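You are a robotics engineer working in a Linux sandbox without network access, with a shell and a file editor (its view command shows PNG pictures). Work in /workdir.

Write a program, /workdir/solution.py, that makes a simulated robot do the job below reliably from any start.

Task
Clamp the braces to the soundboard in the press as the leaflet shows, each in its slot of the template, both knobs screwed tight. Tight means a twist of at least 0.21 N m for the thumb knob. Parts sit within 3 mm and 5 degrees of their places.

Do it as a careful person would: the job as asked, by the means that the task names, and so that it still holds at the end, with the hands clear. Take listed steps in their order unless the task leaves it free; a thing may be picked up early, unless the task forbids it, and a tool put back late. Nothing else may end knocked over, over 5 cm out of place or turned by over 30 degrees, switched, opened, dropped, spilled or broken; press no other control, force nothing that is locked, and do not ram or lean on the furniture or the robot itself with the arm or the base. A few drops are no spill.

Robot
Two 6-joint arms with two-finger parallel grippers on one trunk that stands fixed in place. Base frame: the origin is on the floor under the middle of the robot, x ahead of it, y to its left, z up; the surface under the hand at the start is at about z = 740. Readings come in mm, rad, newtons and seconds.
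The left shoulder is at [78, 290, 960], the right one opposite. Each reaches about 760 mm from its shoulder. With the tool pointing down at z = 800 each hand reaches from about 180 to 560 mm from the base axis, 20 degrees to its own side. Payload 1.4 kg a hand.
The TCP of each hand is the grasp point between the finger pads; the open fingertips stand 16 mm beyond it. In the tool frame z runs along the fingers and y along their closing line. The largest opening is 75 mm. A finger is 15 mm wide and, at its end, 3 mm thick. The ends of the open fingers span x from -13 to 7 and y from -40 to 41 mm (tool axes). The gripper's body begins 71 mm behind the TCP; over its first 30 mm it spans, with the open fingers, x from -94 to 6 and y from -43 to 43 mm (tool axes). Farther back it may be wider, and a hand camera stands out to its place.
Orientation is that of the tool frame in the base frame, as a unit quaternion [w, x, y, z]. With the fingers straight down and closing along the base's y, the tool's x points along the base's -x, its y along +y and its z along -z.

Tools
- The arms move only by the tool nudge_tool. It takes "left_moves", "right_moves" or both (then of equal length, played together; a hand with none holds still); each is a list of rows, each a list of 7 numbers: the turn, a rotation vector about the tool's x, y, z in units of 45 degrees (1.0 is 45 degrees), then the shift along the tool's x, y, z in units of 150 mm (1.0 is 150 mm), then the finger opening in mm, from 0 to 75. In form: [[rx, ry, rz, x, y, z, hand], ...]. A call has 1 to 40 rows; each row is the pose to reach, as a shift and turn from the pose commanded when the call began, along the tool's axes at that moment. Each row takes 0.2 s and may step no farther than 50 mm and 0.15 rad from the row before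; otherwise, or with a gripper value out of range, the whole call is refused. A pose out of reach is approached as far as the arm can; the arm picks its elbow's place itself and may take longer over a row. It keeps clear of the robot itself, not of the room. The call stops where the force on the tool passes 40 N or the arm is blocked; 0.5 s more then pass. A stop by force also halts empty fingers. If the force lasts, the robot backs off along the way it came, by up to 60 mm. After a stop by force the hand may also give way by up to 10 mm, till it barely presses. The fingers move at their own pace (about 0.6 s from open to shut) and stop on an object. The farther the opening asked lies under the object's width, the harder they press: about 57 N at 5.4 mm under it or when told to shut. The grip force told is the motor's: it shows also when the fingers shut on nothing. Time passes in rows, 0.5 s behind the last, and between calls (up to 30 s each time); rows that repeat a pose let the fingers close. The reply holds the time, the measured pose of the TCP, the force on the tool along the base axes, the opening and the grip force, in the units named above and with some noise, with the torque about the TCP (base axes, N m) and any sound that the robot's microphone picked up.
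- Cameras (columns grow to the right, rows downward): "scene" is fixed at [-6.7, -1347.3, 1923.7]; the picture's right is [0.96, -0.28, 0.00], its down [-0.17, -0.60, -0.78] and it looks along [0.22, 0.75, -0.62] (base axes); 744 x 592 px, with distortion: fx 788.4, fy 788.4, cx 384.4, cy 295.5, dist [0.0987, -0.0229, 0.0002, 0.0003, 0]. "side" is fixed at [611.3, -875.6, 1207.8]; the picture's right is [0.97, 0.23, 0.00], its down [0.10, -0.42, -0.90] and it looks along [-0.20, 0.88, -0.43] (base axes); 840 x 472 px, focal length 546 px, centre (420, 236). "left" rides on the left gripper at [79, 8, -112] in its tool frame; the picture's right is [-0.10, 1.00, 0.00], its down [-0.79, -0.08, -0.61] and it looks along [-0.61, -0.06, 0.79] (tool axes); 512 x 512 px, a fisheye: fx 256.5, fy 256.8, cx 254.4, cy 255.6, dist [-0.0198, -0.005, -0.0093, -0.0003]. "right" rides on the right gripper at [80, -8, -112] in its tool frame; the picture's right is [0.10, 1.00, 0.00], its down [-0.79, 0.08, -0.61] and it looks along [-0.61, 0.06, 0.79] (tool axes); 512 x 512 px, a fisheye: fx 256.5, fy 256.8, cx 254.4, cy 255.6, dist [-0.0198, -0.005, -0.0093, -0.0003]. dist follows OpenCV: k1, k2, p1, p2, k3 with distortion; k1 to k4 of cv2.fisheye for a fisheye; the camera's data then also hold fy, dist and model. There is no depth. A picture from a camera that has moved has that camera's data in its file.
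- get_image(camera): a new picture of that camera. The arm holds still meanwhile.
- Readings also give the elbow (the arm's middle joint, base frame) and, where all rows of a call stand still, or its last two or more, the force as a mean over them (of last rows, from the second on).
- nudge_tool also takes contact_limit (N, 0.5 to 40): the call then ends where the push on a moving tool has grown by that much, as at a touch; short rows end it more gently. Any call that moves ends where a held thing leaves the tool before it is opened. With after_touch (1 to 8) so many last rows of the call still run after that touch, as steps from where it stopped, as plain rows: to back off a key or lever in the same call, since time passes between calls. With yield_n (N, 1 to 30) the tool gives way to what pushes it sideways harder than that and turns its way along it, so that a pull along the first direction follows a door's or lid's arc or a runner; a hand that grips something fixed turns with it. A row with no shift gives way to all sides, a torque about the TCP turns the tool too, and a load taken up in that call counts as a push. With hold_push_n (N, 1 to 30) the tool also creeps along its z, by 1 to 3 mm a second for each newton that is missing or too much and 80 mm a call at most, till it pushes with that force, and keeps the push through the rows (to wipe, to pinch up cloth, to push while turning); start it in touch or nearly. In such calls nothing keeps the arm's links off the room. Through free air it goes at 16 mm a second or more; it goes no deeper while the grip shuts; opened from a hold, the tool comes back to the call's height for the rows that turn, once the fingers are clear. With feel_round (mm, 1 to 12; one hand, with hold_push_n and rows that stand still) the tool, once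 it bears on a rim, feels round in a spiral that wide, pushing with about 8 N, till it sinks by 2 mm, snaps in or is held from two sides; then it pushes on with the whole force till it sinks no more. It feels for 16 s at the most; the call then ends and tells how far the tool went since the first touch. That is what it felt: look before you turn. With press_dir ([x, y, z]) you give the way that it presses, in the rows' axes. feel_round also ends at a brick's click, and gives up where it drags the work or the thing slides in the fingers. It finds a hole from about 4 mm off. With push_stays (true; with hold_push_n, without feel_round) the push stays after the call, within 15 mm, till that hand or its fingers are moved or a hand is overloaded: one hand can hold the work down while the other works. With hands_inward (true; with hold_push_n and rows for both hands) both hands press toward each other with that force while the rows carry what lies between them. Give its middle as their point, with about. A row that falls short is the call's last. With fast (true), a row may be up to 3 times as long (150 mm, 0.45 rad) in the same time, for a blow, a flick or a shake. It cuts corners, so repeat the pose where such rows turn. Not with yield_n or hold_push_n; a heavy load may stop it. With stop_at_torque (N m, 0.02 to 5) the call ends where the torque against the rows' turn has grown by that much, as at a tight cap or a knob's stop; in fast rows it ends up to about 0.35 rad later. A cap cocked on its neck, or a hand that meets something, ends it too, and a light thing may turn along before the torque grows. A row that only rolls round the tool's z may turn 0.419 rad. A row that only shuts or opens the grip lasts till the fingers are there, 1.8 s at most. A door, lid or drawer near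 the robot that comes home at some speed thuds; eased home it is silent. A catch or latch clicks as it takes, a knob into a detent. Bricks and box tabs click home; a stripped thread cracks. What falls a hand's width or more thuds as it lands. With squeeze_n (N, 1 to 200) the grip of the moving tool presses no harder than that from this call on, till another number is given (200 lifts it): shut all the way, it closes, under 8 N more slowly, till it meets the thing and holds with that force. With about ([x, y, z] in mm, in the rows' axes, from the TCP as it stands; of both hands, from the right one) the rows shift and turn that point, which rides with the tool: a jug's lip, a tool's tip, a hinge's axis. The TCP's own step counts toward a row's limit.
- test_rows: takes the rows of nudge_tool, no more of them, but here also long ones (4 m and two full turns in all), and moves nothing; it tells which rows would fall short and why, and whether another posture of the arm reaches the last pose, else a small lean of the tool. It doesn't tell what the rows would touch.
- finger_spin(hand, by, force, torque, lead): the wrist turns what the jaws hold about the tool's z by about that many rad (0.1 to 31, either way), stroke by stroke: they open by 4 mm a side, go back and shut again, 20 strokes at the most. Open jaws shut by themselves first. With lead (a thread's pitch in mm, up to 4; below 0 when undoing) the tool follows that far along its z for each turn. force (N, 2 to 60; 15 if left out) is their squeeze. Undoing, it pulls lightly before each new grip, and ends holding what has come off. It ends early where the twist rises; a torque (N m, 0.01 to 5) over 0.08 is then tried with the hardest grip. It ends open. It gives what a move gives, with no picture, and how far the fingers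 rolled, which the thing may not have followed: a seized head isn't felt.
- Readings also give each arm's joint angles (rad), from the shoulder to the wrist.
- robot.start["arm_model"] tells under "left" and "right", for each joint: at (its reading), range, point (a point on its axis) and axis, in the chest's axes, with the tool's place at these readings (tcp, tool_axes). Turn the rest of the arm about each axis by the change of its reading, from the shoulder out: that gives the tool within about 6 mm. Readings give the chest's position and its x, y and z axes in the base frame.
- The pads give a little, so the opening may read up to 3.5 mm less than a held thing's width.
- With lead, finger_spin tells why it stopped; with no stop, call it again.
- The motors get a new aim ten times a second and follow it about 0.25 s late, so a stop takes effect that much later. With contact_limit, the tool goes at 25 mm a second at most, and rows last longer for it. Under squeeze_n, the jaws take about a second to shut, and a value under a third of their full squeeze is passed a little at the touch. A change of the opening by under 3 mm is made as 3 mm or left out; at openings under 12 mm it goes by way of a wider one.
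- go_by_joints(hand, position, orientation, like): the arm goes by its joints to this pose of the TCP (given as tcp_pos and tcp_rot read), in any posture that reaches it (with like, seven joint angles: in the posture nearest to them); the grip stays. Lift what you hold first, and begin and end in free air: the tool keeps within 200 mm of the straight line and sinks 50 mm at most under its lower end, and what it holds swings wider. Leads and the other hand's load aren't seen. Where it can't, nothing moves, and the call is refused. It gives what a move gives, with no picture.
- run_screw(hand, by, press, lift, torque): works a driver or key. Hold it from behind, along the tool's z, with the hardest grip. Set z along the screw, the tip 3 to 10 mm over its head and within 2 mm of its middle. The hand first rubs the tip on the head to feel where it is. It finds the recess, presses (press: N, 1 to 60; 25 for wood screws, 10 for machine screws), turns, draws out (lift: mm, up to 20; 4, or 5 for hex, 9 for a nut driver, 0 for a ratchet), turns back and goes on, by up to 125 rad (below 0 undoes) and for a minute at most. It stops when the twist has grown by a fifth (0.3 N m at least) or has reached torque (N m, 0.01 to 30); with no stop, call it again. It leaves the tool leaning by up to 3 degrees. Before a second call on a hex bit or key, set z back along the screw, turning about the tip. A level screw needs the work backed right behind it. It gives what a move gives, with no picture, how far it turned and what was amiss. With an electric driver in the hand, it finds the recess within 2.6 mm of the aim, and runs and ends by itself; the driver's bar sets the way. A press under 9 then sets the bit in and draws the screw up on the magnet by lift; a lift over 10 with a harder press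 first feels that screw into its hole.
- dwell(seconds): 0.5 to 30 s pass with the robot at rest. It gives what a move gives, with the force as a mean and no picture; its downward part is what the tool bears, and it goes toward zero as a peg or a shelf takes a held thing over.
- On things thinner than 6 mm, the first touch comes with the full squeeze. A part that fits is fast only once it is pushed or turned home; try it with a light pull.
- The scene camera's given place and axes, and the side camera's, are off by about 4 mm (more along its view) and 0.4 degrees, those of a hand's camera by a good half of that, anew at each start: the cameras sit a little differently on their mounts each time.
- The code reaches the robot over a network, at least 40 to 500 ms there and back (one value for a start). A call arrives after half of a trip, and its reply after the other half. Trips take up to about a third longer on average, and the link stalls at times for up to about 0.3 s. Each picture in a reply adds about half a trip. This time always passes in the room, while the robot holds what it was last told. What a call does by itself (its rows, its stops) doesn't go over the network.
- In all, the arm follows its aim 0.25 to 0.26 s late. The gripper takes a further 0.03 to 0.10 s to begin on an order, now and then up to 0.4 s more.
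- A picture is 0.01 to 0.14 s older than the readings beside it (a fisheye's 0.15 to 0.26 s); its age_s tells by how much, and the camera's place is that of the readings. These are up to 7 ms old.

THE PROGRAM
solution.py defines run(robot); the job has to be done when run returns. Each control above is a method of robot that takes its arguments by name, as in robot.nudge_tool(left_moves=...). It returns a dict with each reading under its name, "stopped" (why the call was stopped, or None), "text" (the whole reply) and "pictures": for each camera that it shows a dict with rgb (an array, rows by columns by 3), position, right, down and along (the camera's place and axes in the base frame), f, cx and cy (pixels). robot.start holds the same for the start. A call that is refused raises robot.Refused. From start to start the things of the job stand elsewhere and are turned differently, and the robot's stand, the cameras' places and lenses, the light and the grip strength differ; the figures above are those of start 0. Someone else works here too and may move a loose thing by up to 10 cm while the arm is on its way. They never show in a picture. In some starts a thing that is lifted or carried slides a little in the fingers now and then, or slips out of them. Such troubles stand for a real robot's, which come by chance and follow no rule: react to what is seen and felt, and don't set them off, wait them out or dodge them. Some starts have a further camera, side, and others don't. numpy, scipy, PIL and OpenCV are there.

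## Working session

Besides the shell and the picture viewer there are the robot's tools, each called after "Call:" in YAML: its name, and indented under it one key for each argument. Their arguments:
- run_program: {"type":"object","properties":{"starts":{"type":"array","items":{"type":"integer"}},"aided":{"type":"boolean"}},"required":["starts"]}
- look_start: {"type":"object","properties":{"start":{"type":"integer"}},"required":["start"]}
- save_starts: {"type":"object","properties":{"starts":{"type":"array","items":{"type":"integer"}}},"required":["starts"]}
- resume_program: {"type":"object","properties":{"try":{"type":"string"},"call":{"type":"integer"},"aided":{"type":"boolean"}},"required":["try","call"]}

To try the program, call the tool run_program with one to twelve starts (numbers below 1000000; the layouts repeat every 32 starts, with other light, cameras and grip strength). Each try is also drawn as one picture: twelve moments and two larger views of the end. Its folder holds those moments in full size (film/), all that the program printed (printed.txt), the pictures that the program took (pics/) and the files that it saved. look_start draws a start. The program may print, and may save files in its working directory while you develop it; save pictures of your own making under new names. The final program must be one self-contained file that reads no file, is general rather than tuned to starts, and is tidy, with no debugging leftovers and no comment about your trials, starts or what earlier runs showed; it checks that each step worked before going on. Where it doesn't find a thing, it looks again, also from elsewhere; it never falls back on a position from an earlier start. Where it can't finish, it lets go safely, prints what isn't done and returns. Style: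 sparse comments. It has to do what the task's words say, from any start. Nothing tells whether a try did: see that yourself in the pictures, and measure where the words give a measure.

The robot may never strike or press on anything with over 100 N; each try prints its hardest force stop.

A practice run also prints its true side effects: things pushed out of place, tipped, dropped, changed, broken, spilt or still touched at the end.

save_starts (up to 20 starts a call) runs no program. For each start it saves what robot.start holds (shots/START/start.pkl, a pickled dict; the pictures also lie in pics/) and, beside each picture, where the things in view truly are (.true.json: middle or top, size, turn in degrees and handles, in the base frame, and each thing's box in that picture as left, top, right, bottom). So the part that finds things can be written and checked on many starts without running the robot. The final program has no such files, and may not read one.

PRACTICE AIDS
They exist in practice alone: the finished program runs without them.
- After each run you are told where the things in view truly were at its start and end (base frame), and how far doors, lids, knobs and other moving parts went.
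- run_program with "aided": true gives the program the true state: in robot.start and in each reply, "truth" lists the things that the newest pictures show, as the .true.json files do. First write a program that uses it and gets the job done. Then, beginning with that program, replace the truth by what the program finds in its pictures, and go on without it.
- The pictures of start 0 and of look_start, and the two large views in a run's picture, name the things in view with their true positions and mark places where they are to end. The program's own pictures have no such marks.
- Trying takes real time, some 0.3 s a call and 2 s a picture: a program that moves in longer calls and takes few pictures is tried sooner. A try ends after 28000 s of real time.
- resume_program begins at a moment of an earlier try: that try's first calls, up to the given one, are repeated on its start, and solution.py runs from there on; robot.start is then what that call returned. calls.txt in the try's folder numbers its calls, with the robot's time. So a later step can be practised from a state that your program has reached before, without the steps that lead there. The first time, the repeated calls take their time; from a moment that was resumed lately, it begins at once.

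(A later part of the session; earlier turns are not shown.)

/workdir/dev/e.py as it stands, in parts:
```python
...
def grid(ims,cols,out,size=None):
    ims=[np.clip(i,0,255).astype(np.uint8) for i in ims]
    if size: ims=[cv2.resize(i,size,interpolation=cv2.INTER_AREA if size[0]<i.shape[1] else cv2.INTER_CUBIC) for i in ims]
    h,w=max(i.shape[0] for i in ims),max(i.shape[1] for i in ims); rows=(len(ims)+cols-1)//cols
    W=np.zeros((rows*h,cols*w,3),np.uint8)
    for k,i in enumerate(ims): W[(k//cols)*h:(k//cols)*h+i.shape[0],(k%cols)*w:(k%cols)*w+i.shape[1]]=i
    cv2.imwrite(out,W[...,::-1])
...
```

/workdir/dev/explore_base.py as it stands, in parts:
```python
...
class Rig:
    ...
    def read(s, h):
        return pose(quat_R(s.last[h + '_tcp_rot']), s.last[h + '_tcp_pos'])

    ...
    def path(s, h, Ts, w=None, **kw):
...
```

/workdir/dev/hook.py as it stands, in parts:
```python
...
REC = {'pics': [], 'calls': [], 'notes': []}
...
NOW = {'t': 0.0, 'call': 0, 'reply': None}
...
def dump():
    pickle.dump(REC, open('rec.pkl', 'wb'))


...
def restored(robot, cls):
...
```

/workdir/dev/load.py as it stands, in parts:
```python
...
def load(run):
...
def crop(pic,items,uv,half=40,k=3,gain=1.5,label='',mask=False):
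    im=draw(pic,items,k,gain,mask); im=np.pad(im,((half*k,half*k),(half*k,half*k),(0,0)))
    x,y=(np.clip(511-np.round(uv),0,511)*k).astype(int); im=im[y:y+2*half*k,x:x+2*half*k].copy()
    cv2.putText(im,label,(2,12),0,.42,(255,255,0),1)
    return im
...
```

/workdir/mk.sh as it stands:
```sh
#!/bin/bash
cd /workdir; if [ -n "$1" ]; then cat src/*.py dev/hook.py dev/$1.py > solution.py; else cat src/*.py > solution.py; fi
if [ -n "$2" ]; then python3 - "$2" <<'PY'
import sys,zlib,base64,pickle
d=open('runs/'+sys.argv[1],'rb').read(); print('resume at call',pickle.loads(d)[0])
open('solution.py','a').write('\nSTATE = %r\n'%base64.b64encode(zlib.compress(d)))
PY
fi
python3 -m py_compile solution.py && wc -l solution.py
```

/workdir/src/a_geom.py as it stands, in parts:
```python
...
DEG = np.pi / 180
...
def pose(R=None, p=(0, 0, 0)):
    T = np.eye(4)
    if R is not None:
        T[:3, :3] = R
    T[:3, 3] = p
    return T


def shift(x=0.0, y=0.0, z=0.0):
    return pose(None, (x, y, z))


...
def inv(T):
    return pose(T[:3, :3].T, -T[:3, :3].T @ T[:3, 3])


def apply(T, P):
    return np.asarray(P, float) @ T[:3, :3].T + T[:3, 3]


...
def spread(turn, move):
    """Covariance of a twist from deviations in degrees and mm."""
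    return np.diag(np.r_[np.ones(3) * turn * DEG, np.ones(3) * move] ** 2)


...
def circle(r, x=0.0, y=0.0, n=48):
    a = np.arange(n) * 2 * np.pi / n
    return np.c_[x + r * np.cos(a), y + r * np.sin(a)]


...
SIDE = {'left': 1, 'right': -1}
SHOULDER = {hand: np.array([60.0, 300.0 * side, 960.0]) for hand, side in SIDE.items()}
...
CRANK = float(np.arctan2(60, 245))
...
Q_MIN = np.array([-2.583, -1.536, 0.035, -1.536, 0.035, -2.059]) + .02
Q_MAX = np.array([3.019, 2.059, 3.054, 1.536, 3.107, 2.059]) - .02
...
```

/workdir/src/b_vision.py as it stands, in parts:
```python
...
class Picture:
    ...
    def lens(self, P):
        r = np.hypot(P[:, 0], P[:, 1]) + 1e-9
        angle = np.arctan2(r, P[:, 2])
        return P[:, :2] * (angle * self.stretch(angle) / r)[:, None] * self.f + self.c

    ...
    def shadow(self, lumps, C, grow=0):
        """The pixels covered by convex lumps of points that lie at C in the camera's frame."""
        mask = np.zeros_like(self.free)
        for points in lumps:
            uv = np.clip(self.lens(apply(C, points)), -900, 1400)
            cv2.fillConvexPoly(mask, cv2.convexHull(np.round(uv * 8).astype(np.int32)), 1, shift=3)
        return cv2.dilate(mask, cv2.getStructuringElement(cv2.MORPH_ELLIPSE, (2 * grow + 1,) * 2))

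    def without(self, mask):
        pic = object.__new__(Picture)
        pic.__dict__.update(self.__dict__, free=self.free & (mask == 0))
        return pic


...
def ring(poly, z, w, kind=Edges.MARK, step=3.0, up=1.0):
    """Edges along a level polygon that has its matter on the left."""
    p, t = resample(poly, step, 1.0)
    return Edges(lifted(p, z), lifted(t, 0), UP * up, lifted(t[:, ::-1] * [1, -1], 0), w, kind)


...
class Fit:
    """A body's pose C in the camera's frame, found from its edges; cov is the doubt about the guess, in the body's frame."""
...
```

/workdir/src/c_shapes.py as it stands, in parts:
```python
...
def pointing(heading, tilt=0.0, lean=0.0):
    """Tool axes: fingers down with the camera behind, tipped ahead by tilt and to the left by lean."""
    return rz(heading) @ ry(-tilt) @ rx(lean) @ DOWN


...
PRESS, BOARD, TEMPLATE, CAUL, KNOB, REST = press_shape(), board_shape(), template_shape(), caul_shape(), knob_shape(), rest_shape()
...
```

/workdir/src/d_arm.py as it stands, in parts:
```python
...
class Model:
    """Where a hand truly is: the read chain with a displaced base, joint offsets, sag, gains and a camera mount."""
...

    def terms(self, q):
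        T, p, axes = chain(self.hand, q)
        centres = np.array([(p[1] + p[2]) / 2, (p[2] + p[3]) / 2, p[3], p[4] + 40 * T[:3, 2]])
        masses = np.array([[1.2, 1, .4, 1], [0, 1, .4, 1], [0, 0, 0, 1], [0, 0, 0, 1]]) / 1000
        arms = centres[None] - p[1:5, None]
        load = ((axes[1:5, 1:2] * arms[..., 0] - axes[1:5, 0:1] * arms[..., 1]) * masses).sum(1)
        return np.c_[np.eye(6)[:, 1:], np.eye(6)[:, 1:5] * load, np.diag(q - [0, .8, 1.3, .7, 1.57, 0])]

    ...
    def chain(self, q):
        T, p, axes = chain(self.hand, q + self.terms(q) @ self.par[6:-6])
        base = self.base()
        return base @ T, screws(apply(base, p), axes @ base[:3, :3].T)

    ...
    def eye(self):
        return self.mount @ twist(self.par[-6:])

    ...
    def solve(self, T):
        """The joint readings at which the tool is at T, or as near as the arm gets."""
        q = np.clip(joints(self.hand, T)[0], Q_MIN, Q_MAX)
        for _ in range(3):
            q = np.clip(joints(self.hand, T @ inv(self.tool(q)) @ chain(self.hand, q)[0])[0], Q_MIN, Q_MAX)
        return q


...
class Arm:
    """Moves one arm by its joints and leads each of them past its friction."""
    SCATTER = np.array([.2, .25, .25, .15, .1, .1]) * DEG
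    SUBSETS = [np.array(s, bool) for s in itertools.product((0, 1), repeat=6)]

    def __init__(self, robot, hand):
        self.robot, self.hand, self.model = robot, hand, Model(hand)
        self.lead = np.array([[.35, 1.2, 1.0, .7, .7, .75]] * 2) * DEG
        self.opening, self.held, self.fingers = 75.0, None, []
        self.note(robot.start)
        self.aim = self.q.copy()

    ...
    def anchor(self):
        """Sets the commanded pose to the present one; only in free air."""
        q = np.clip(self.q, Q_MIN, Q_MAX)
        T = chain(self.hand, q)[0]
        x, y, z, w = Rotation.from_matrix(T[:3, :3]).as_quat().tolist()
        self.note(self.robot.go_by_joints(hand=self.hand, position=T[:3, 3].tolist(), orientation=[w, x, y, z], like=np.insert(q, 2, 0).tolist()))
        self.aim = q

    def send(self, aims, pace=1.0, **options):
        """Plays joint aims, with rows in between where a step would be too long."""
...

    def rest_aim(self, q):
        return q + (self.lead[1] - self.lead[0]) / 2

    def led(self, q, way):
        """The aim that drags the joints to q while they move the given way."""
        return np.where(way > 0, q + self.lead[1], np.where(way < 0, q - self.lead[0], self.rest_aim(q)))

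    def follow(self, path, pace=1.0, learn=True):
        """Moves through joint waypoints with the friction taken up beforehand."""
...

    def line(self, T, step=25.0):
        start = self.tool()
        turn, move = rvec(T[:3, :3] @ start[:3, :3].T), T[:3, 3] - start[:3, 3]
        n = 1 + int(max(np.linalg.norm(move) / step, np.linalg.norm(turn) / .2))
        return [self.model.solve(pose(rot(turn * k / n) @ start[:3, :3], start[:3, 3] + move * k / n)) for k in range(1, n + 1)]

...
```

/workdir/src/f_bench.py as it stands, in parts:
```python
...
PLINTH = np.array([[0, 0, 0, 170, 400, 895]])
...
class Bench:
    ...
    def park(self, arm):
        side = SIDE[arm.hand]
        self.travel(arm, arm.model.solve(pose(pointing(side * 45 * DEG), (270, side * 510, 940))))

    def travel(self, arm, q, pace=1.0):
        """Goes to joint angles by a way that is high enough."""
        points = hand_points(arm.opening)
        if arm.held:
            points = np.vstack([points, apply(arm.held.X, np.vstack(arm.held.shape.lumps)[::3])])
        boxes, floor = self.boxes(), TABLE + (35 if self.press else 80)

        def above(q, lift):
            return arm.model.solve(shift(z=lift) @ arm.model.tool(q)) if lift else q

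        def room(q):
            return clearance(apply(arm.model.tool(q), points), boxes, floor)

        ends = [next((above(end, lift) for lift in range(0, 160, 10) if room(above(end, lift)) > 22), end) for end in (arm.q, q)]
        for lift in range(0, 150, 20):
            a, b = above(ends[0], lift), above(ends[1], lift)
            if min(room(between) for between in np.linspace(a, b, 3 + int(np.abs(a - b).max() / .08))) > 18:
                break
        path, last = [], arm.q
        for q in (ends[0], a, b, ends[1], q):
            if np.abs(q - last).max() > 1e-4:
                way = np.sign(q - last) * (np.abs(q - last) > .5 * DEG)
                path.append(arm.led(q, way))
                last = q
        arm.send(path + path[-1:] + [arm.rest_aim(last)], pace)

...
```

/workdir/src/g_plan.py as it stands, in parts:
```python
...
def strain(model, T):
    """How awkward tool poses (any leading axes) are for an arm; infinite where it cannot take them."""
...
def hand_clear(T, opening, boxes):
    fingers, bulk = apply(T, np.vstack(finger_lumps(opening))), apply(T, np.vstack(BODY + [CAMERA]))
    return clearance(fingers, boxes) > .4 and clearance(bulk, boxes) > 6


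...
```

View /workdir/v1.png

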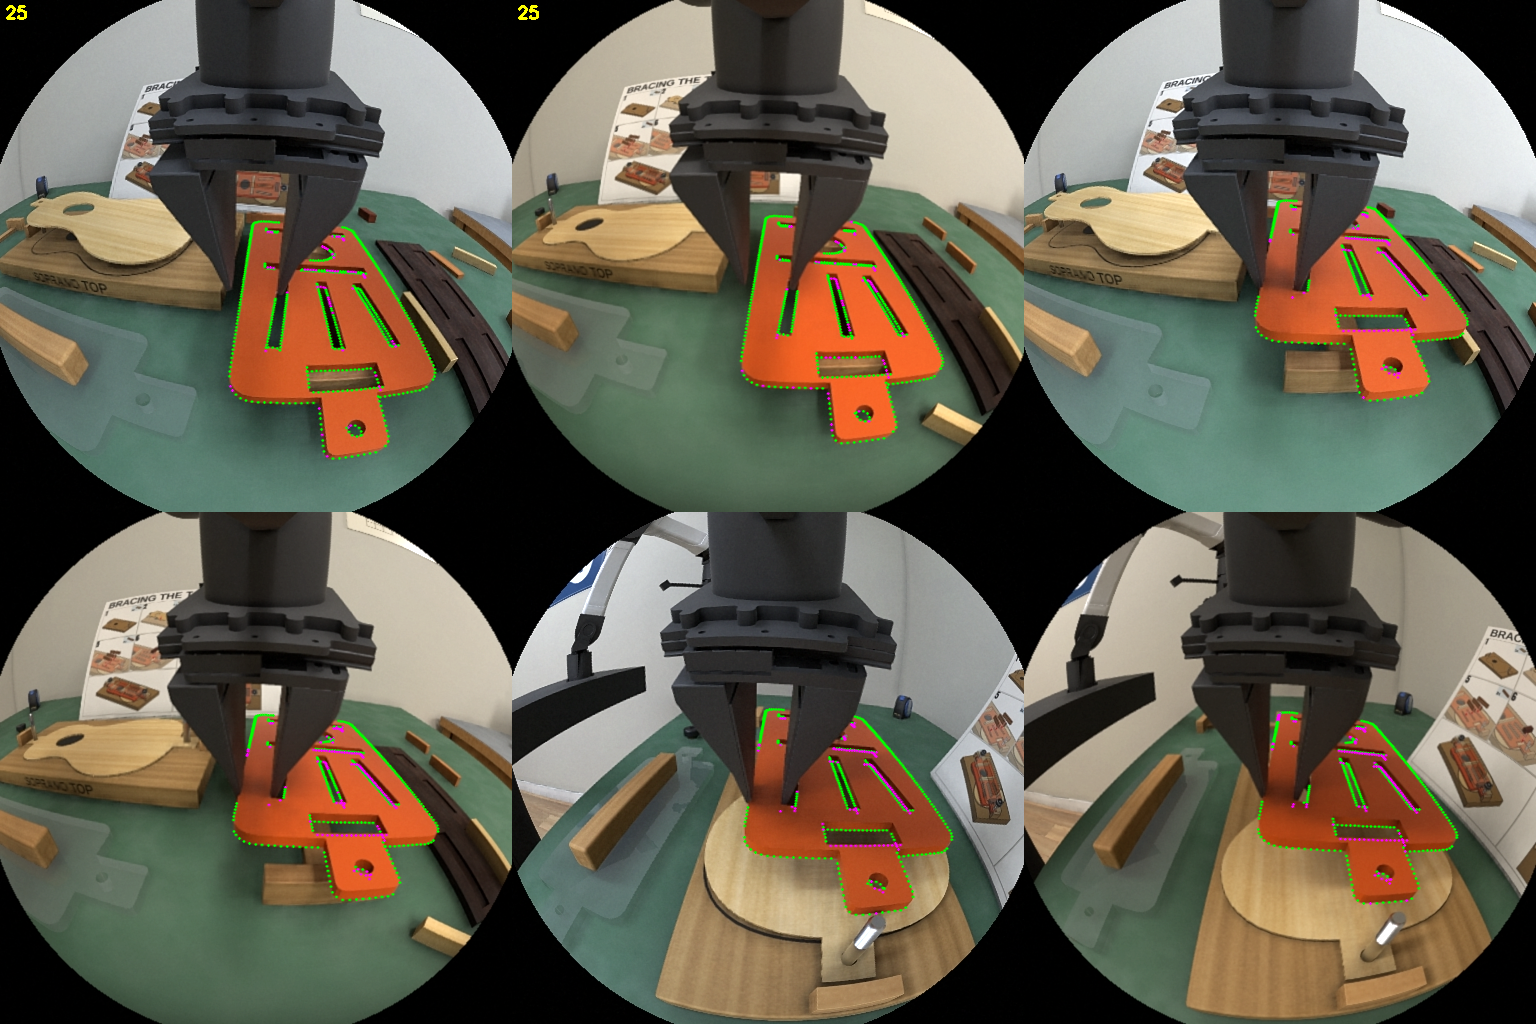

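```bash
cd /workdir && cat >> dev/load.py <<'EOF'
def calls(R,a,b,X=None):
    for c in R['calls']:
        if a<=c[7]<=b:
            T=c[8] if X is None else inv(X)@c[8]
            print(c[7],f'{c[1]:.1f}',apply(T,[2,0,14]).round(1),f'w{c[4]:.1f}','F',np.array(c[5]),'M',np.array(c[6]),'lag',((c[3]-c[2])/DEG).round(1))
EOF
cat > t1.py <<'EOF'
exec(open('dev/load.py').read())
for run in ('008_start5','008_start0'):
    R,get=load(run); m=R['pics'][25]; X=m['T']@m['fits'][0]['C']; print(X[:3,3],m['fits'][0]['share'])
    calls(R,m['call']-1,R['pics'][26]['call'],X)
    m=R['pics'][26]; f=Fit(get(26),TEMPLATE.edges,m['fits'][0]['guess']@shift(22),spread(1.5,2)); print(inv(X)@m['T']@f.C[:,3])
EOF
python3 t1.py; sed -n 78,86p runs/008_start5/calls.txt | cut -c1-250
```

```text
[ 455.61 -208.2   762.89] 0.8345454545454546
78 159.3 [-54.8  50.6  31.3] w25.8 F [-0.2  0.   0. ] M [0.03 0.01 0.08] lag [-70.4  -5.5 -25.4  52.5 -10.6 -26.8]
80 162.2 [-56.7  47.2  11.8] w25.8 F [0.3 0.1 0. ] M [ 0.04  0.03 -0.01] lag [-0.2 -2.8 -2.   3.4 -0.3 -0.3]
81 164.0 [-49.1  49.7  13.7] w25.8 F [-0.9  0.1 -0.8] M [0.02 0.   0.01] lag [-0.1 -0.1 -0.5  1.1 -0.3 -0. ]
82 166.2 [-51.5  49.1   3.5] w25.8 F [-0.3 -0.4 -0.5] M [ 0.03  0.02 -0.02] lag [ 0.  -1.6 -0.5  1.3  0.3  0. ]
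83 168.1 [-49.6  50.1   4.2] w25.8 F [-0.2  0.  -1.3] M [-0.01  0.03  0.02] lag [-0.2 -0.1 -0.3  0.4 -0.2  0. ]
84 170.0 [-50.1  49.5   4.1] w17.1 F [ 0.6 -1.1 -0.9] M [0.02 0.05 0.03] lag [-0.1 -0.  -0.2 -0.2  0.  -0. ]
85 172.2 [-55.7  47.4  23.6] w17.1 F [ 0.8  0.4 -2.3] M [ 0.06  0.05 -0.02] lag [-0.1  3.2  1.2 -6.1  0.2  0.1]
[15.28 -4.02 16.86  1.  ]
[ 401.93 -167.96  763.83] 0.7900552486187845
75 122.1 [-56.   49.5  27.8] w26.1 F [-1.3 -0.6 -0.6] M [0.02 0.04 0.07] lag [-80.   -1.1 -32.1  52.4 -13.9 -35.2]
77 124.0 [-56.4  45.1  10.9] w26.1 F [-1.  -1.   0.3] M [ 0.02  0.04 -0.01] lag [-0.  -2.9 -2.3  3.9 -0.1 -0.3]
78 125.5 [-51.8  48.9  13.1] w26.1 F [ 0.2 -0.2 -1.1] M [0.   0.05 0.05] lag [-0.   0.1 -0.7  0.9  0.2  0.6]
79 127.0 [-50.4  50.3  13.4] w26.1 F [-0.4 -0.2 -0.4] M [ 0.06  0.04 -0.02] lag [-0.2 -0.4 -0.2  0.2 -0.1 -0.4]
80 128.5 [-48.5  51.1   5. ] w26.1 F [ 0.4  0.4 -0.2] M [0.03 0.01 0.  ] lag [-0.1 -2.1  0.1  1.2  0.1  0. ]
81 130.0 [-50.2  48.6   4.5] w26.1 F [0.2 0.4 0.2] M [ 0.02  0.01 -0.01] lag [-0.1 -0.3  0.1 -0.5 -0.2  0.1]
82 131.7 [-48.7  49.2   5. ] w17.2 F [-1.2 -0.5 -1.6] M [ 0.01 -0.02 -0.01] lag [ 0.1 -0.2 -0.1  0.1  0.   0. ]
83 133.6 [-52.4  47.7  26.5] w17.2 F [ 0.4  0.4 -1.6] M [0.1  0.1  0.03] lag [ 0.   3.6  1.2 -5.6  0.2  0. ]
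[18.41 -4.16 17.99  1.  ]
78 159.3 s nudge_tool
79 159.8 s get_image
80 162.2 s nudge_tool
81 164.0 s nudge_tool
82 166.2 s nudge_tool
83 168.1 s nudge_tool
84 170.0 s nudge_tool
85 172.2 s nudge_tool
86 172.8 s get_image
```

```bash
cd /workdir && cat >> dev/hook.py <<'EOF'


_send = Arm.send
REC['sends'] = []


def send_(self, aims, pace=1.0, **options):
    before, aim = self.q.copy(), self.aim.copy()
    try:
        return _send(self, aims, pace, **options)
    finally:
        r = NOW['reply']
        REC['sends'].append(dict(hand=self.hand, q0=before, aim0=aim, aims=np.clip(aims, Q_MIN, Q_MAX), q=self.q.copy(), pace=pace, call=NOW['call'], t=NOW['t'],
                                 held=self.held.shape.name if self.held else None, F=r[self.hand + '_force'], M=r[self.hand + '_ft_torque'], opt=options))


Arm.send = send_
EOF
cat > dev/x3.py <<'EOF'


def run(robot):
    b, fresh = restored(robot, Hands)
    rng = np.random.default_rng(int(robot.start['left_tcp_pos'][0] * 10))
    try:
        for arm in b.arms.values():
            arm.anchor()
            b.park(arm)
        for hand, side in SIDE.items():
            arm = b.arm(hand)
            n = 0
            while n < 13:
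                a, r = side * rng.uniform(0, 45) * DEG, rng.uniform(250, 640)
                T = pose(pointing(a + rng.uniform(-100, 100) * DEG, rng.uniform(-15, 48) * DEG), SHOULDER[hand] + [r * np.cos(a), r * np.sin(a), -115])
                if not np.isfinite(strain(arm.model, T)) or strain(arm.model, T) > 3 or not hand_clear(shift(-30, 0, -30) @ T, 75, PLINTH):
                    continue
                n += 1
                q0 = arm.model.solve(T)
                b.travel(arm, q0)
                for k in range(6):
                    step = rng.choice([-1, 1], 6) * rng.choice([0, .2, .5, 1, 2.5], 6) * DEG
                    step[1] = -abs(step[1]) if arm.q[1] - q0[1] > 1 * DEG else step[1]
                    arm.follow([arm.q + step], rng.choice([.3, .15]))
    finally:
        dump()
EOF
./mk.sh x3
```

```text
1306 solution.py
```

Call:
run_program:
  starts: [0,5,11]

```text
start 0: the program ran to its end; ended at 431 s after 187 calls; force stops 0; side effects: none; picture: runs/009_start0/film.png
truly, at the start (base frame, mm): spruce soundboard middle [378.0, 399.0, 765.0], turned 180.0 degrees; orange template middle [404.0, -168.0, 767.0], turned 180.0 degrees; cross brace middle [244.0, -252.0, 748.0], turned 46.0 degrees; cross brace middle [316.0, -332.0, 752.0], turned 2.0 degrees; tail block middle [695.0, -229.0, 748.0], turned -65.0 degrees; fan brace middle [594.0, -402.0, 748.0], turned -176.0 degrees; fan brace middle [488.0, -389.0, 748.0], turned -176.0 degrees; fan brace middle [611.0, -182.0, 748.0], turned 98.0 degrees; clear caul middle [306.0, 104.0, 757.0], turned -91.0 degrees; thumb knob middle [599.0, 425.0, 748.0], turned -78.0 degrees; thumb knob middle [520.0, 573.0, 748.0], turned 87.0 degrees; press base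 middle [485.0, 90.0, 774.0], turned -90.0 degrees; brace holder middle [410.0, -309.0, 743.0], turned -88.0 degrees; soundboard rest middle [363.0, 399.0, 752.0], turned -90.0 degrees; template rest middle [389.0, -168.0, 752.0], turned -90.0 degrees
truly, at the end (base frame, mm): spruce soundboard middle [378.0, 399.0, 765.0], turned 180.0 degrees; orange template middle [404.0, -168.0, 767.0], turned 180.0 degrees; cross brace middle [244.0, -252.0, 748.0], turned 46.0 degrees; cross brace middle [316.0, -332.0, 752.0], turned 2.0 degrees; tail block middle [695.0, -229.0, 748.0], turned -65.0 degrees; fan brace middle [594.0, -402.0, 748.0], turned -176.0 degrees; fan brace middle [488.0, -389.0, 748.0], turned -176.0 degrees; fan brace middle [611.0, -182.0, 748.0], turned 98.0 degrees; clear caul middle [306.0, 104.0, 757.0], turned -91.0 degrees; thumb knob middle [599.0, 425.0, 748.0], turned -78.0 degrees; thumb knob middle [520.0, 573.0, 748.0], turned 87.0 degrees; brace holder middle [410.0, -309.0, 743.0], turned -88.0 degrees; template rest middle [389.0, -168.0, 752.0], turned -90.0 degrees; soundboard rest middle [363.0, 399.0, 752.0], turned -90.0 degrees; press base middle [485.0, 90.0, 774.0], turned -90.0 degrees

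start 5: the program ran to its end; ended at 475 s after 187 calls; force stops 0; side effects: none; picture: runs/009_start5/film.png
truly, at the start (base frame, mm): spruce soundboard middle [540.0, 373.0, 765.0], turned 179.0 degrees; orange template middle [464.0, -202.0, 767.0], turned -180.0 degrees; cross brace middle [420.0, -296.0, 748.0], turned 6.0 degrees; cross brace middle [557.0, -489.0, 748.0], turned -129.0 degrees; tail block middle [712.0, -337.0, 748.0], turned 11.0 degrees; fan brace middle [650.0, -159.0, 748.0], turned -88.0 degrees; fan brace middle [549.0, -413.0, 743.0], turned 14.0 degrees; fan brace middle [392.0, -448.0, 748.0], turned 170.0 degrees; clear caul middle [358.0, 38.0, 757.0], turned -94.0 degrees; thumb knob middle [317.0, 381.0, 748.0], turned -120.0 degrees; thumb knob middle [345.0, 264.0, 748.0], turned 141.0 degrees; press base middle [535.0, 40.0, 774.0], turned -90.0 degrees; brace holder middle [454.0, -352.0, 743.0], turned -90.0 degrees; template rest middle [449.0, -201.0, 752.0], turned -90.0 degrees; soundboard rest middle [525.0, 373.0, 752.0], turned -91.0 degrees
truly, at the end (base frame, mm): spruce soundboard middle [540.0, 373.0, 765.0], turned 179.0 degrees; orange template middle [464.0, -202.0, 767.0], turned -180.0 degrees; cross brace middle [420.0, -296.0, 748.0], turned 6.0 degrees; cross brace middle [557.0, -489.0, 748.0], turned -129.0 degrees; tail block middle [712.0, -337.0, 748.0], turned 11.0 degrees; fan brace middle [650.0, -159.0, 748.0], turned -88.0 degrees; fan brace middle [549.0, -413.0, 743.0], turned 14.0 degrees; fan brace middle [392.0, -448.0, 748.0], turned 170.0 degrees; clear caul middle [358.0, 38.0, 757.0], turned -94.0 degrees; thumb knob middle [317.0, 381.0, 748.0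], turned -120.0 degrees; thumb knob middle [345.0, 264.0, 748.0], turned 141.0 degrees; brace holder middle [454.0, -352.0, 743.0], turned -90.0 degrees; template rest middle [449.0, -201.0, 752.0], turned -90.0 degrees; soundboard rest middle [525.0, 373.0, 752.0], turned -91.0 degrees; press base middle [535.0, 40.0, 774.0], turned -90.0 degrees

start 11: the program ran to its end; ended at 432 s after 187 calls; force stops 0; side effects: none; picture: runs/009_start11/film.png
truly, at the start (base frame, mm): spruce soundboard middle [581.0, 317.0, 765.0], turned 179.0 degrees; orange template middle [558.0, -205.0, 767.0], turned 178.0 degrees; cross brace middle [402.0, -205.0, 748.0], turned -82.0 degrees; cross brace middle [574.0, -437.0, 748.0], turned 99.0 degrees; tail block middle [533.0, -274.0, 748.0], turned -18.0 degrees; fan brace middle [758.0, -458.0, 748.0], turned 149.0 degrees; fan brace middle [438.0, -439.0, 748.0], turned 13.0 degrees; fan brace middle [753.0, -274.0, 748.0], turned -50.0 degrees; clear caul middle [443.0, 46.0, 757.0], turned -92.0 degrees; thumb knob middle [389.0, 315.0, 748.0], turned -47.0 degrees; thumb knob middle [416.0, 467.0, 748.0], turned -170.0 degrees; soundboard rest middle [566.0, 318.0, 752.0], turned -91.0 degrees; brace holder middle [563.0, -350.0, 743.0], turned -89.0 degrees; press base middle [635.0, 40.0, 774.0], turned -90.0 degrees
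truly, at the end (base frame, mm): spruce soundboard middle [581.0, 317.0, 765.0], turned 179.0 degrees; orange template middle [558.0, -205.0, 767.0], turned 178.0 degrees; cross brace middle [402.0, -205.0, 748.0], turned -82.0 degrees; cross brace middle [574.0, -437.0, 748.0], turned 99.0 degrees; tail block middle [533.0, -274.0, 748.0], turned -18.0 degrees; fan brace middle [758.0, -458.0, 748.0], turned 149.0 degrees; fan brace middle [438.0, -439.0, 748.0], turned 13.0 degrees; fan brace middle [753.0, -274.0, 748.0], turned -50.0 degrees; clear caul middle [443.0, 46.0, 757.0], turned -92.0 degrees; thumb knob middle [389.0, 315.0, 748.0], turned -47.0 degrees; thumb knob middle [416.0, 467.0, 748.0], turned -170.0 degrees; brace holder middle [563.0, -350.0, 743.0], turned -89.0 degrees; template rest middle [543.0, -204.0, 752.0], turned -92.0 degrees; soundboard rest middle [566.0, 318.0, 752.0], turned -91.0 degrees
```

```bash
cd /workdir && cat dev/plot.py | head -8; cat > t1.py <<'EOF'
exec(open('dev/load.py').read())
def gload(hand,q):
    t=Model(hand).terms(q)[:,5:9]; return np.r_[0,t.sum(1)[1:]]
W=250; canvas=np.full((6*W,6*W,3),255,np.uint8)
for col,(s,hand) in enumerate([(s,h) for s in (0,5,11) for h in SIDE]):
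    R=pickle.load(open(f'runs/009_start{s}/rec.pkl','rb'))
    for j in range(6):
        cv2.rectangle(canvas,(col*W,j*W),(col*W+W,j*W+W),(0,0,0)); cv2.line(canvas,(col*W,j*W+W//2),(col*W+W,j*W+W//2),(150,150,150))
        for k in (-2,-1,1,2): cv2.line(canvas,(col*W,j*W+W//2+k*40),(col*W+W,j*W+W//2+k*40),(225,225,225))
    for e in R['sends']:
        if e['hand']!=hand: continue
        A=e['aims']; lead=(A[-2]-e['q'])/DEG; mv=(e['q']-e['q0'])/DEG; L=gload(hand,e['q']); way=np.sign(A[-2]-A[-1])
        for j in range(6):
            if abs(mv[j])<.1 or way[j]==0: continue
            x=[e['q'][0]/2,L[1]/1.2-.5,L[2]/.8-.5,L[3]/.3,L[4]/.3,(e['q'][5])/4.4][j]
            c=(0,0,255) if abs(mv[j])>4 else (255,0,0) if abs(mv[j])<.6 else (0,150,0)
            cv2.circle(canvas,(int(col*W+W/2+x*W),int(j*W+W/2-lead[j]*40)),3 if way[j]>0 else 2,c,-1 if way[j]>0 else 1)
cv2.imwrite('v1.png',canvas)
EOF
python3 t1.py
```

```text
import numpy as np, cv2
def scatter(panels,out,cols=3,W=480,H=360):
    rows=(len(panels)+cols-1)//cols
    im=np.full((rows*H,cols*W,3),255,np.uint8)
    cs=[(200,0,0),(0,0,220),(0,140,0),(0,140,220),(160,0,160),(90,90,90)]
    for i,(title,series,*lim) in enumerate(panels):
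        ox,oy=(i%cols)*W,(i//cols)*H
        X=np.concatenate([np.asarray(s[0],float) for s in series]);Y=np.concatenate([np.asarray(s[1],float) for s in series])
```

View /workdir/v1.png

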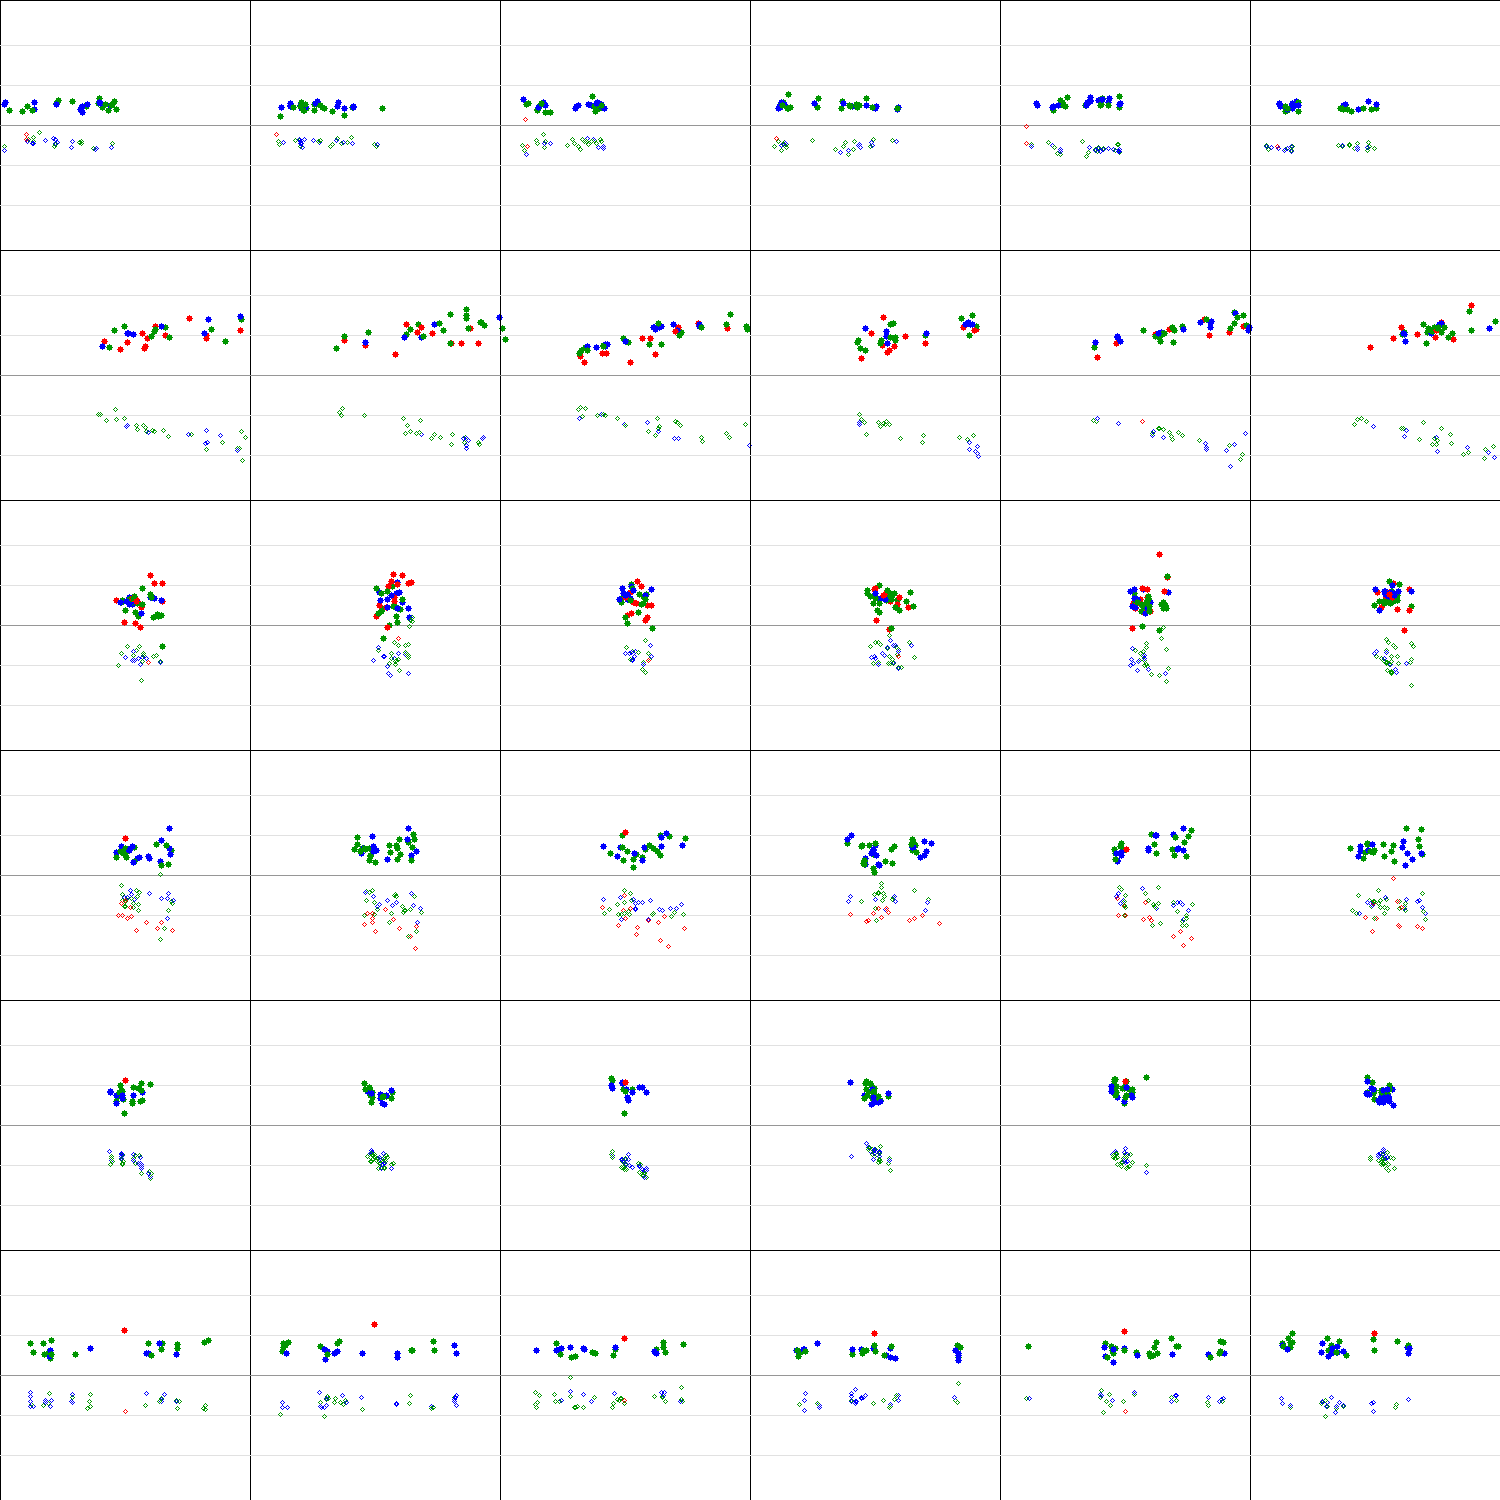

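```bash
cd /workdir && cat > t1.py <<'EOF'
exec(open('dev/load.py').read())
def gload(hand,q):
    t=Model(hand).terms(q)[:,5:9]; return np.r_[0,t.sum(1)[1:]]
D=[]
for col,(s,hand) in enumerate([(s,h) for s in (0,5,11) for h in SIDE]):
    R=pickle.load(open(f'runs/009_start{s}/rec.pkl','rb'))
    for n,e in enumerate(R['sends']):
        if e['hand']!=hand: continue
        A=e['aims']; D.append(dict(col=col,lead=(A[-2]-e['q'])/DEG,mv=(e['q']-e['q0'])/DEG,L=gload(hand,e['q']),way=np.sign(A[-2]-A[-1]),pace=e['pace'],q=e['q'],n=n,
            rest=(A[-1]-e['q'])/DEG,tau=chain(hand,e['q']),F=e['F'],M=e['M'],prev=(e['aim0']-e['q0'])/DEG))
res=np.full((len(D),6),np.nan)
for j in range(6):
    I=[i for i,d in enumerate(D) if abs(d['mv'][j])>.1 and d['way'][j]!=0 and d['pace']<1]
    y=np.array([D[i]['lead'][j] for i in I])
    def F(d,lvl):
        w=d['way'][j]; f=[w,1,w*abs(d['L'][j]),d['L'][j]]
        if lvl>0: f+=[w*np.exp(-abs(d['mv'][j])/.7),w*(d['pace']>.2)]
        if lvl>1: f+=list(np.delete(d['way'],j))
        if lvl>2: f+=list(np.delete(d['mv'],j))
        return f
    out=[]
    for lvl in range(4):
        X=np.array([F(D[i],lvl) for i in I]); c=np.linalg.lstsq(X,y,rcond=None)[0]; r=y-X@c; out.append(r.std())
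        if lvl==1: res[I,j]=r; c1=c
    print(j+1,len(I),np.round(out,3),c1,'|',c[6:])
    col=np.array([D[i]['col'] for i in I]); w=np.array([D[i]['way'][j] for i in I]); r=res[I,j]
    print('   per arm fric',np.array([(r*w)[col==k].mean() for k in range(6)]),'bias',np.array([r[col==k].mean() for k in range(6)]))
for a,b in ((1,2),(2,3),(1,3),(0,4),(4,5)):
    ok=np.isfinite(res[:,a]+res[:,b]); print(a+1,b+1,np.corrcoef(res[ok,a],res[ok,b])[0,1].round(2),end=' | ')
print()
for j in range(6):
    for lag in (1,2,7):
        ok=np.isfinite(res[lag:,j]+res[:-lag,j]); print(np.corrcoef(res[lag:,j][ok],res[:-lag,j][ok])[0,1].round(2),end=' ')
    print('|',end=' ')
print()
bend=np.array([d['q'][2]-CRANK for d in D])/DEG
for lo,hi in ((0,35),(35,50),(50,70),(70,150)): print(lo,np.nanstd(res[(bend>lo)&(bend<hi)],0),((bend>lo)&(bend<hi)).sum())
for j in range(6):
    mv=np.array([d['mv'][j] for d in D if d['way'][j]==0 or abs(d['lead'][j]-d['rest'][j])<1e-6]); print('still',j+1,len(mv),mv.std().round(3),np.abs(mv).max().round(2),end=' | ')
EOF
python3 t1.py
```

```text
1 360 [0.1  0.09 0.09 0.09] [ 0.47 -0.01  0.    0.    0.07 -0.01] | [ 0.01 -0.01  0.01  0.    0.01 -0.01  0.01 -0.   -0.01 -0.01]
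   per arm fric [-0.02 -0.05 -0.02  0.01  0.08  0.01] bias [ 0.03  0.01  0.01  0.   -0.01 -0.04]
2 323 [0.15 0.15 0.15 0.15] [ 0.45 -0.06  0.97 -0.16  0.1  -0.02] | [ 0.01 -0.03  0.01 -0.01 -0.02 -0.    0.02 -0.02 -0.   -0.01]
   per arm fric [ 0.   -0.03 -0.06  0.02  0.03  0.05] bias [ 0.03  0.03  0.03 -0.02 -0.04 -0.05]
3 346 [0.26 0.26 0.25 0.25] [ 0.98  0.18 -0.84 -0.61  0.21  0.05] | [-0.01 -0.   -0.03  0.05  0.02  0.01 -0.01  0.01 -0.02 -0.01]
   per arm fric [-0.05 -0.08  0.02 -0.02  0.02  0.1 ] bias [-0.06  0.    0.02  0.06 -0.04  0.02]
4 375 [0.21 0.2  0.2  0.2 ] [ 0.58 -0.04  4.14 -0.12 -0.14  0.05] | [-0.   -0.04 -0.04 -0.02  0.01  0.01  0.01  0.02  0.   -0.01]
   per arm fric [-0.07  0.04  0.07 -0.08  0.01  0.02] bias [ 0.02  0.   -0.06  0.    0.03  0.  ]
5 358 [0.14 0.13 0.13 0.13] [ 0.79 -0.02  6.8  -5.49 -0.13  0.06] | [ 0.01 -0.01 -0.01  0.01  0.01  0.01  0.01  0.01  0.01  0.  ]
   per arm fric [-0.01 -0.02  0.1  -0.06  0.03 -0.03] bias [-0.02 -0.01 -0.02  0.02  0.    0.03]
6 366 [0.13 0.13 0.13 0.12] [ 0.67 -0.01 -0.    0.   -0.13  0.05] | [ 0.03  0.01 -0.01  0.    0.01 -0.03 -0.01  0.   -0.   -0.01]
   per arm fric [ 0.01  0.02 -0.05 -0.02 -0.04  0.08] bias [-0.   -0.03  0.04 -0.01  0.01 -0.01]
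2 3 -0.59 | 3 4 -0.57 | 2 4 0.31 | 1 5 0.29 | 5 6 0.14 | 
0.17 0.01 -0.0 | 0.07 -0.01 0.12 | 0.28 0.12 -0.0 | 0.03 0.02 -0.08 | 0.07 -0.0 -0.08 | 0.03 0.12 -0.06 | 
0 [0.08 0.31 0.51 0.34 0.13 0.1 ] 31
35 [0.07 0.17 0.3  0.22 0.13 0.11] 33
50 [0.09 0.16 0.29 0.22 0.12 0.12] 132
70 [0.1  0.13 0.19 0.18 0.13 0.13] 359
still 1 172 13.5 44.42 | still 2 117 6.816 40.31 | still 3 91 0.112 0.84 | still 4 78 0.103 0.69 | still 5 183 15.077 64.46 | still 6 171 44.465 146.11 | 
```

```bash
cd /workdir && cat >> t1.py <<'EOF'
print()
for j in range(6):
    I=[d for d in D if abs(d['mv'][j])>.1 and d['way'][j]!=0 and d['pace']<1]
    X=np.array([[d['way'][j],d['way'][j]*abs(d['L'][j]),d['L'][j]] for d in I]); y=np.array([d['lead'][j] for d in I])
    c=np.linalg.solve(X.T@X+np.diag([0,.003,.003]),X.T@y); print(j+1,c,(y-X@c).std().round(3),np.percentile(X[:,2],[2,50,98]))
    I=[d for d in D if abs(d['mv'][j])>4 and d['way'][j]!=0 and d['pace']==1]
    X=np.array([[d['way'][j],d['way'][j]*abs(d['L'][j]),d['L'][j]] for d in I]); y=np.array([d['lead'][j] for d in I]); r=(y-X@c)*X[:,0]; print('   travel',r.mean().round(2),r.std().round(2))
tau=[];off=[]
for run in ('009_start0','009_start5','009_start11'):
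  for e in pickle.load(open(f'runs/{run}/rec.pkl','rb'))['sends']:
    T,p,ax=chain(e['hand'],e['q']); tau.append(ax@e['M']+np.cross(ax,T[:3,3]-p)@e['F']/1000); off.append(e['aims'][-1]-e['q'])
tau=np.array(tau);off=np.array(off)
for j in range(6): print(j+1,'K',np.polyfit(off[:,j],tau[:,j],1),np.corrcoef(off[:,j],tau[:,j])[0,1].round(2),tau[:,j].std().round(3),(off[:,j].std()/DEG).round(2))
EOF
python3 t1.py | tail -18
```

```text
1 [0.49 0.   0.  ] 0.096 [0. 0. 0.]
   travel -0.2 0.21
2 [ 0.47  0.97 -0.22] 0.156 [0.41 0.83 1.19]
   travel -0.13 0.22
3 [ 1.15 -1.02 -0.22] 0.263 [0.39 0.45 0.53]
   travel 0.04 0.38
4 [ 0.57  3.86 -0.92] 0.209 [-0.03  0.01  0.07]
   travel 0.42 0.26
5 [ 0.78  5.96 -5.88] 0.138 [-0.02  0.    0.03]
   travel 0.31 0.02
6 [0.64 0.   0.  ] 0.134 [0. 0. 0.]
   travel 0.35 0.16
1 K [-1.8  0. ] -0.01 0.225 0.1
2 K [-3.82  0.08] -0.05 0.333 0.26
3 K [-46.83  -0.04] -0.43 0.518 0.27
4 K [ 0.69 -0.  ] 0.01 0.357 0.26
5 K [-5.05  0.  ] -0.24 0.093 0.26
6 K [-3.07  0.  ] -0.2 0.059 0.23
```

```bash
cd /workdir && python3 - <<'EOF'
s=open('src/d_arm.py').read()
s=s.replace('''    def terms(self, q):
        T, p, axes = chain(self.hand, q)
''','''    def load(self, q):
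        """Gravity's torque on each joint, roughly."""
        T, p, axes = chain(self.hand, q)
''')
s=s.replace('''        load = ((axes[1:5, 1:2] * arms[..., 0] - axes[1:5, 0:1] * arms[..., 1]) * masses).sum(1)
        return np.c_[np.eye(6)[:, 1:], np.eye(6)[:, 1:5] * load, np''','''        return np.r_[0, ((axes[1:5, 1:2] * arms[..., 0] - axes[1:5, 0:1] * arms[..., 1]) * masses).sum(1), 0]

    def terms(self, q):
        return np.c_[np.eye(6)[:, 1:], np.diag(self.load(q))[:, 1:5], np''')
s=s.replace("SCATTER = np.array([.2, .25, .25, .15, .1, .1]) * DEG","""SCATTER = np.array([.1, .16, .26, .2, .13, .13]) * DEG
    FRICTION, LOAD_FRICTION, SAG = np.array([[.49, .47, .69, .57, .76, .64], [0, .97, 0, 3.9, 5, 0], [0, .22, .22, .9, 5.5, 0]]) * DEG""")
s=s.replace("        self.lead = np.array([[.35, 1.2, 1.0, .7, .7, .75]] * 2) * DEG\n","        self.drag, self.bias = np.zeros(6), np.zeros(6)\n")
a=s.index("    def rest_aim(self"); b=s.index("    def line(self")
s=s[:a]+'''    def led(self, q, way=0):
        """The aim that drags the joints to q while they move the given way, or rests them there."""
        load = self.model.load(q)
        return q + way * (self.FRICTION + self.LOAD_FRICTION * np.abs(load) + self.drag) - self.SAG * load + self.bias

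    def leading(self, path):
        """Aims for joint waypoints, with the friction taken up beforehand."""
        aims, last = [], self.q
        for q in path:
            way = np.sign(q - last) * (np.abs(q - last) > .02 * DEG)
            aims += [self.led(last + (q - last) * .02, way), self.led(q, way)]
            last = q
        return aims, way

    def follow(self, path, pace=1.0, learn=True):
        aims, way = self.leading(path)
        self.send(aims + [aims[-1], self.led(path[-1])], pace)
        if learn:
            miss = np.clip(path[-1] - self.q, -.5 * DEG, .5 * DEG)
            self.drag = np.clip(self.drag + .1 * miss * way, -.25 * DEG, .5 * DEG)
            self.bias += .2 * miss * np.abs(way)

'''+s[b:]
open('src/d_arm.py','w').write(s)
s=open('src/f_bench.py').read()
s=s.replace("arm.send(path + path[-1:] + [arm.rest_aim(last)], pace)","arm.send(path + path[-1:] * 2 + [arm.led(last)], pace)")
open('src/f_bench.py','w').write(s)
EOF
cat > t1.py <<'EOF'
exec(open('dev/load.py').read())
R,get=load('008_start5'); R0,get0=load('008_start0')
P=pickle.load(open('runs/008_start0/ck_press.pkl','rb'))
ims=[]
for g,i0,i in ((get0,21,21),(get0,21,22),(get0,21,23),(get0,21,24),(get,21,21),(get,21,22)):
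    pic=g(i); X=g(i0).T@g(i0).meta['fits'][1]['C']
    C=pic.meta['fits'][0]['C'] if pic.meta['fits'] else inv(pic.T)@X
    fb=Fit(pic,BOARD.edges,C,spread(.5,.5),4)
    fp=Fit(pic.without(pic.shadow(BOARD.lumps,fb.C,2)),PRESS.edges,inv(pic.T)@X,spread(.3,1.5))
    print(i,fb.good,round(fb.share,2),fp.good,round(fp.share,2),apply(inv(fp.C)@fb.C,[(131,0,0),(-131,0,0)]).ravel(),'sd',np.sqrt(np.diag(fb.cov))/[DEG,DEG,DEG,1,1,1],np.sqrt(np.diag(fp.cov))/[DEG,DEG,DEG,1,1,1])
    studs=ring(circle(4,131),45,(0,0,0),step=2)
    ims.append(crop(pic,[(studs,fp.C)],pic.lens(apply(fb.C,[[120,0,0]]))[0],40,6,1.3,str(i)))
grid(ims,3,'v1.png')
EOF
python3 t1.py
```

```text
21 164 0.8 146 0.96 [ 130.94   -1.54   51.68 -131.05   -1.17   50.06] sd [0.14 0.1  0.08 0.12 0.2  0.23] [0.19 0.19 0.06 0.2  0.12 0.51]
22 173 0.85 149 0.98 [ 131.75    0.98   36.63 -130.25    1.48   36.9 ] sd [0.12 0.09 0.09 0.1  0.18 0.2 ] [0.13 0.19 0.06 0.2  0.12 0.46]
23 173 0.85 115 0.72 [ 131.03    0.95    5.24 -130.95    0.18    2.51] sd [0.12 0.09 0.08 0.11 0.18 0.21] [0.09 0.1  0.06 0.28 0.11 0.19]
24 223 0.87 131 0.88 [ 131.29    0.27    1.02 -130.71    0.6     1.27] sd [0.13 0.09 0.06 0.11 0.13 0.18] [0.17 0.1  0.08 0.49 0.12 0.31]
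21 153 0.76 153 0.99 [ 129.47   -1.08   53.97 -132.48   -0.99   48.64] sd [0.1  0.09 0.09 0.18 0.28 0.2 ] [0.2  0.13 0.08 0.2  0.18 0.36]
22 159 0.8 144 0.99 [ 130.3    -0.81   46.08 -131.66    3.19   44.83] sd [0.1  0.09 0.09 0.17 0.28 0.2 ] [0.21 0.13 0.08 0.19 0.16 0.34]
```

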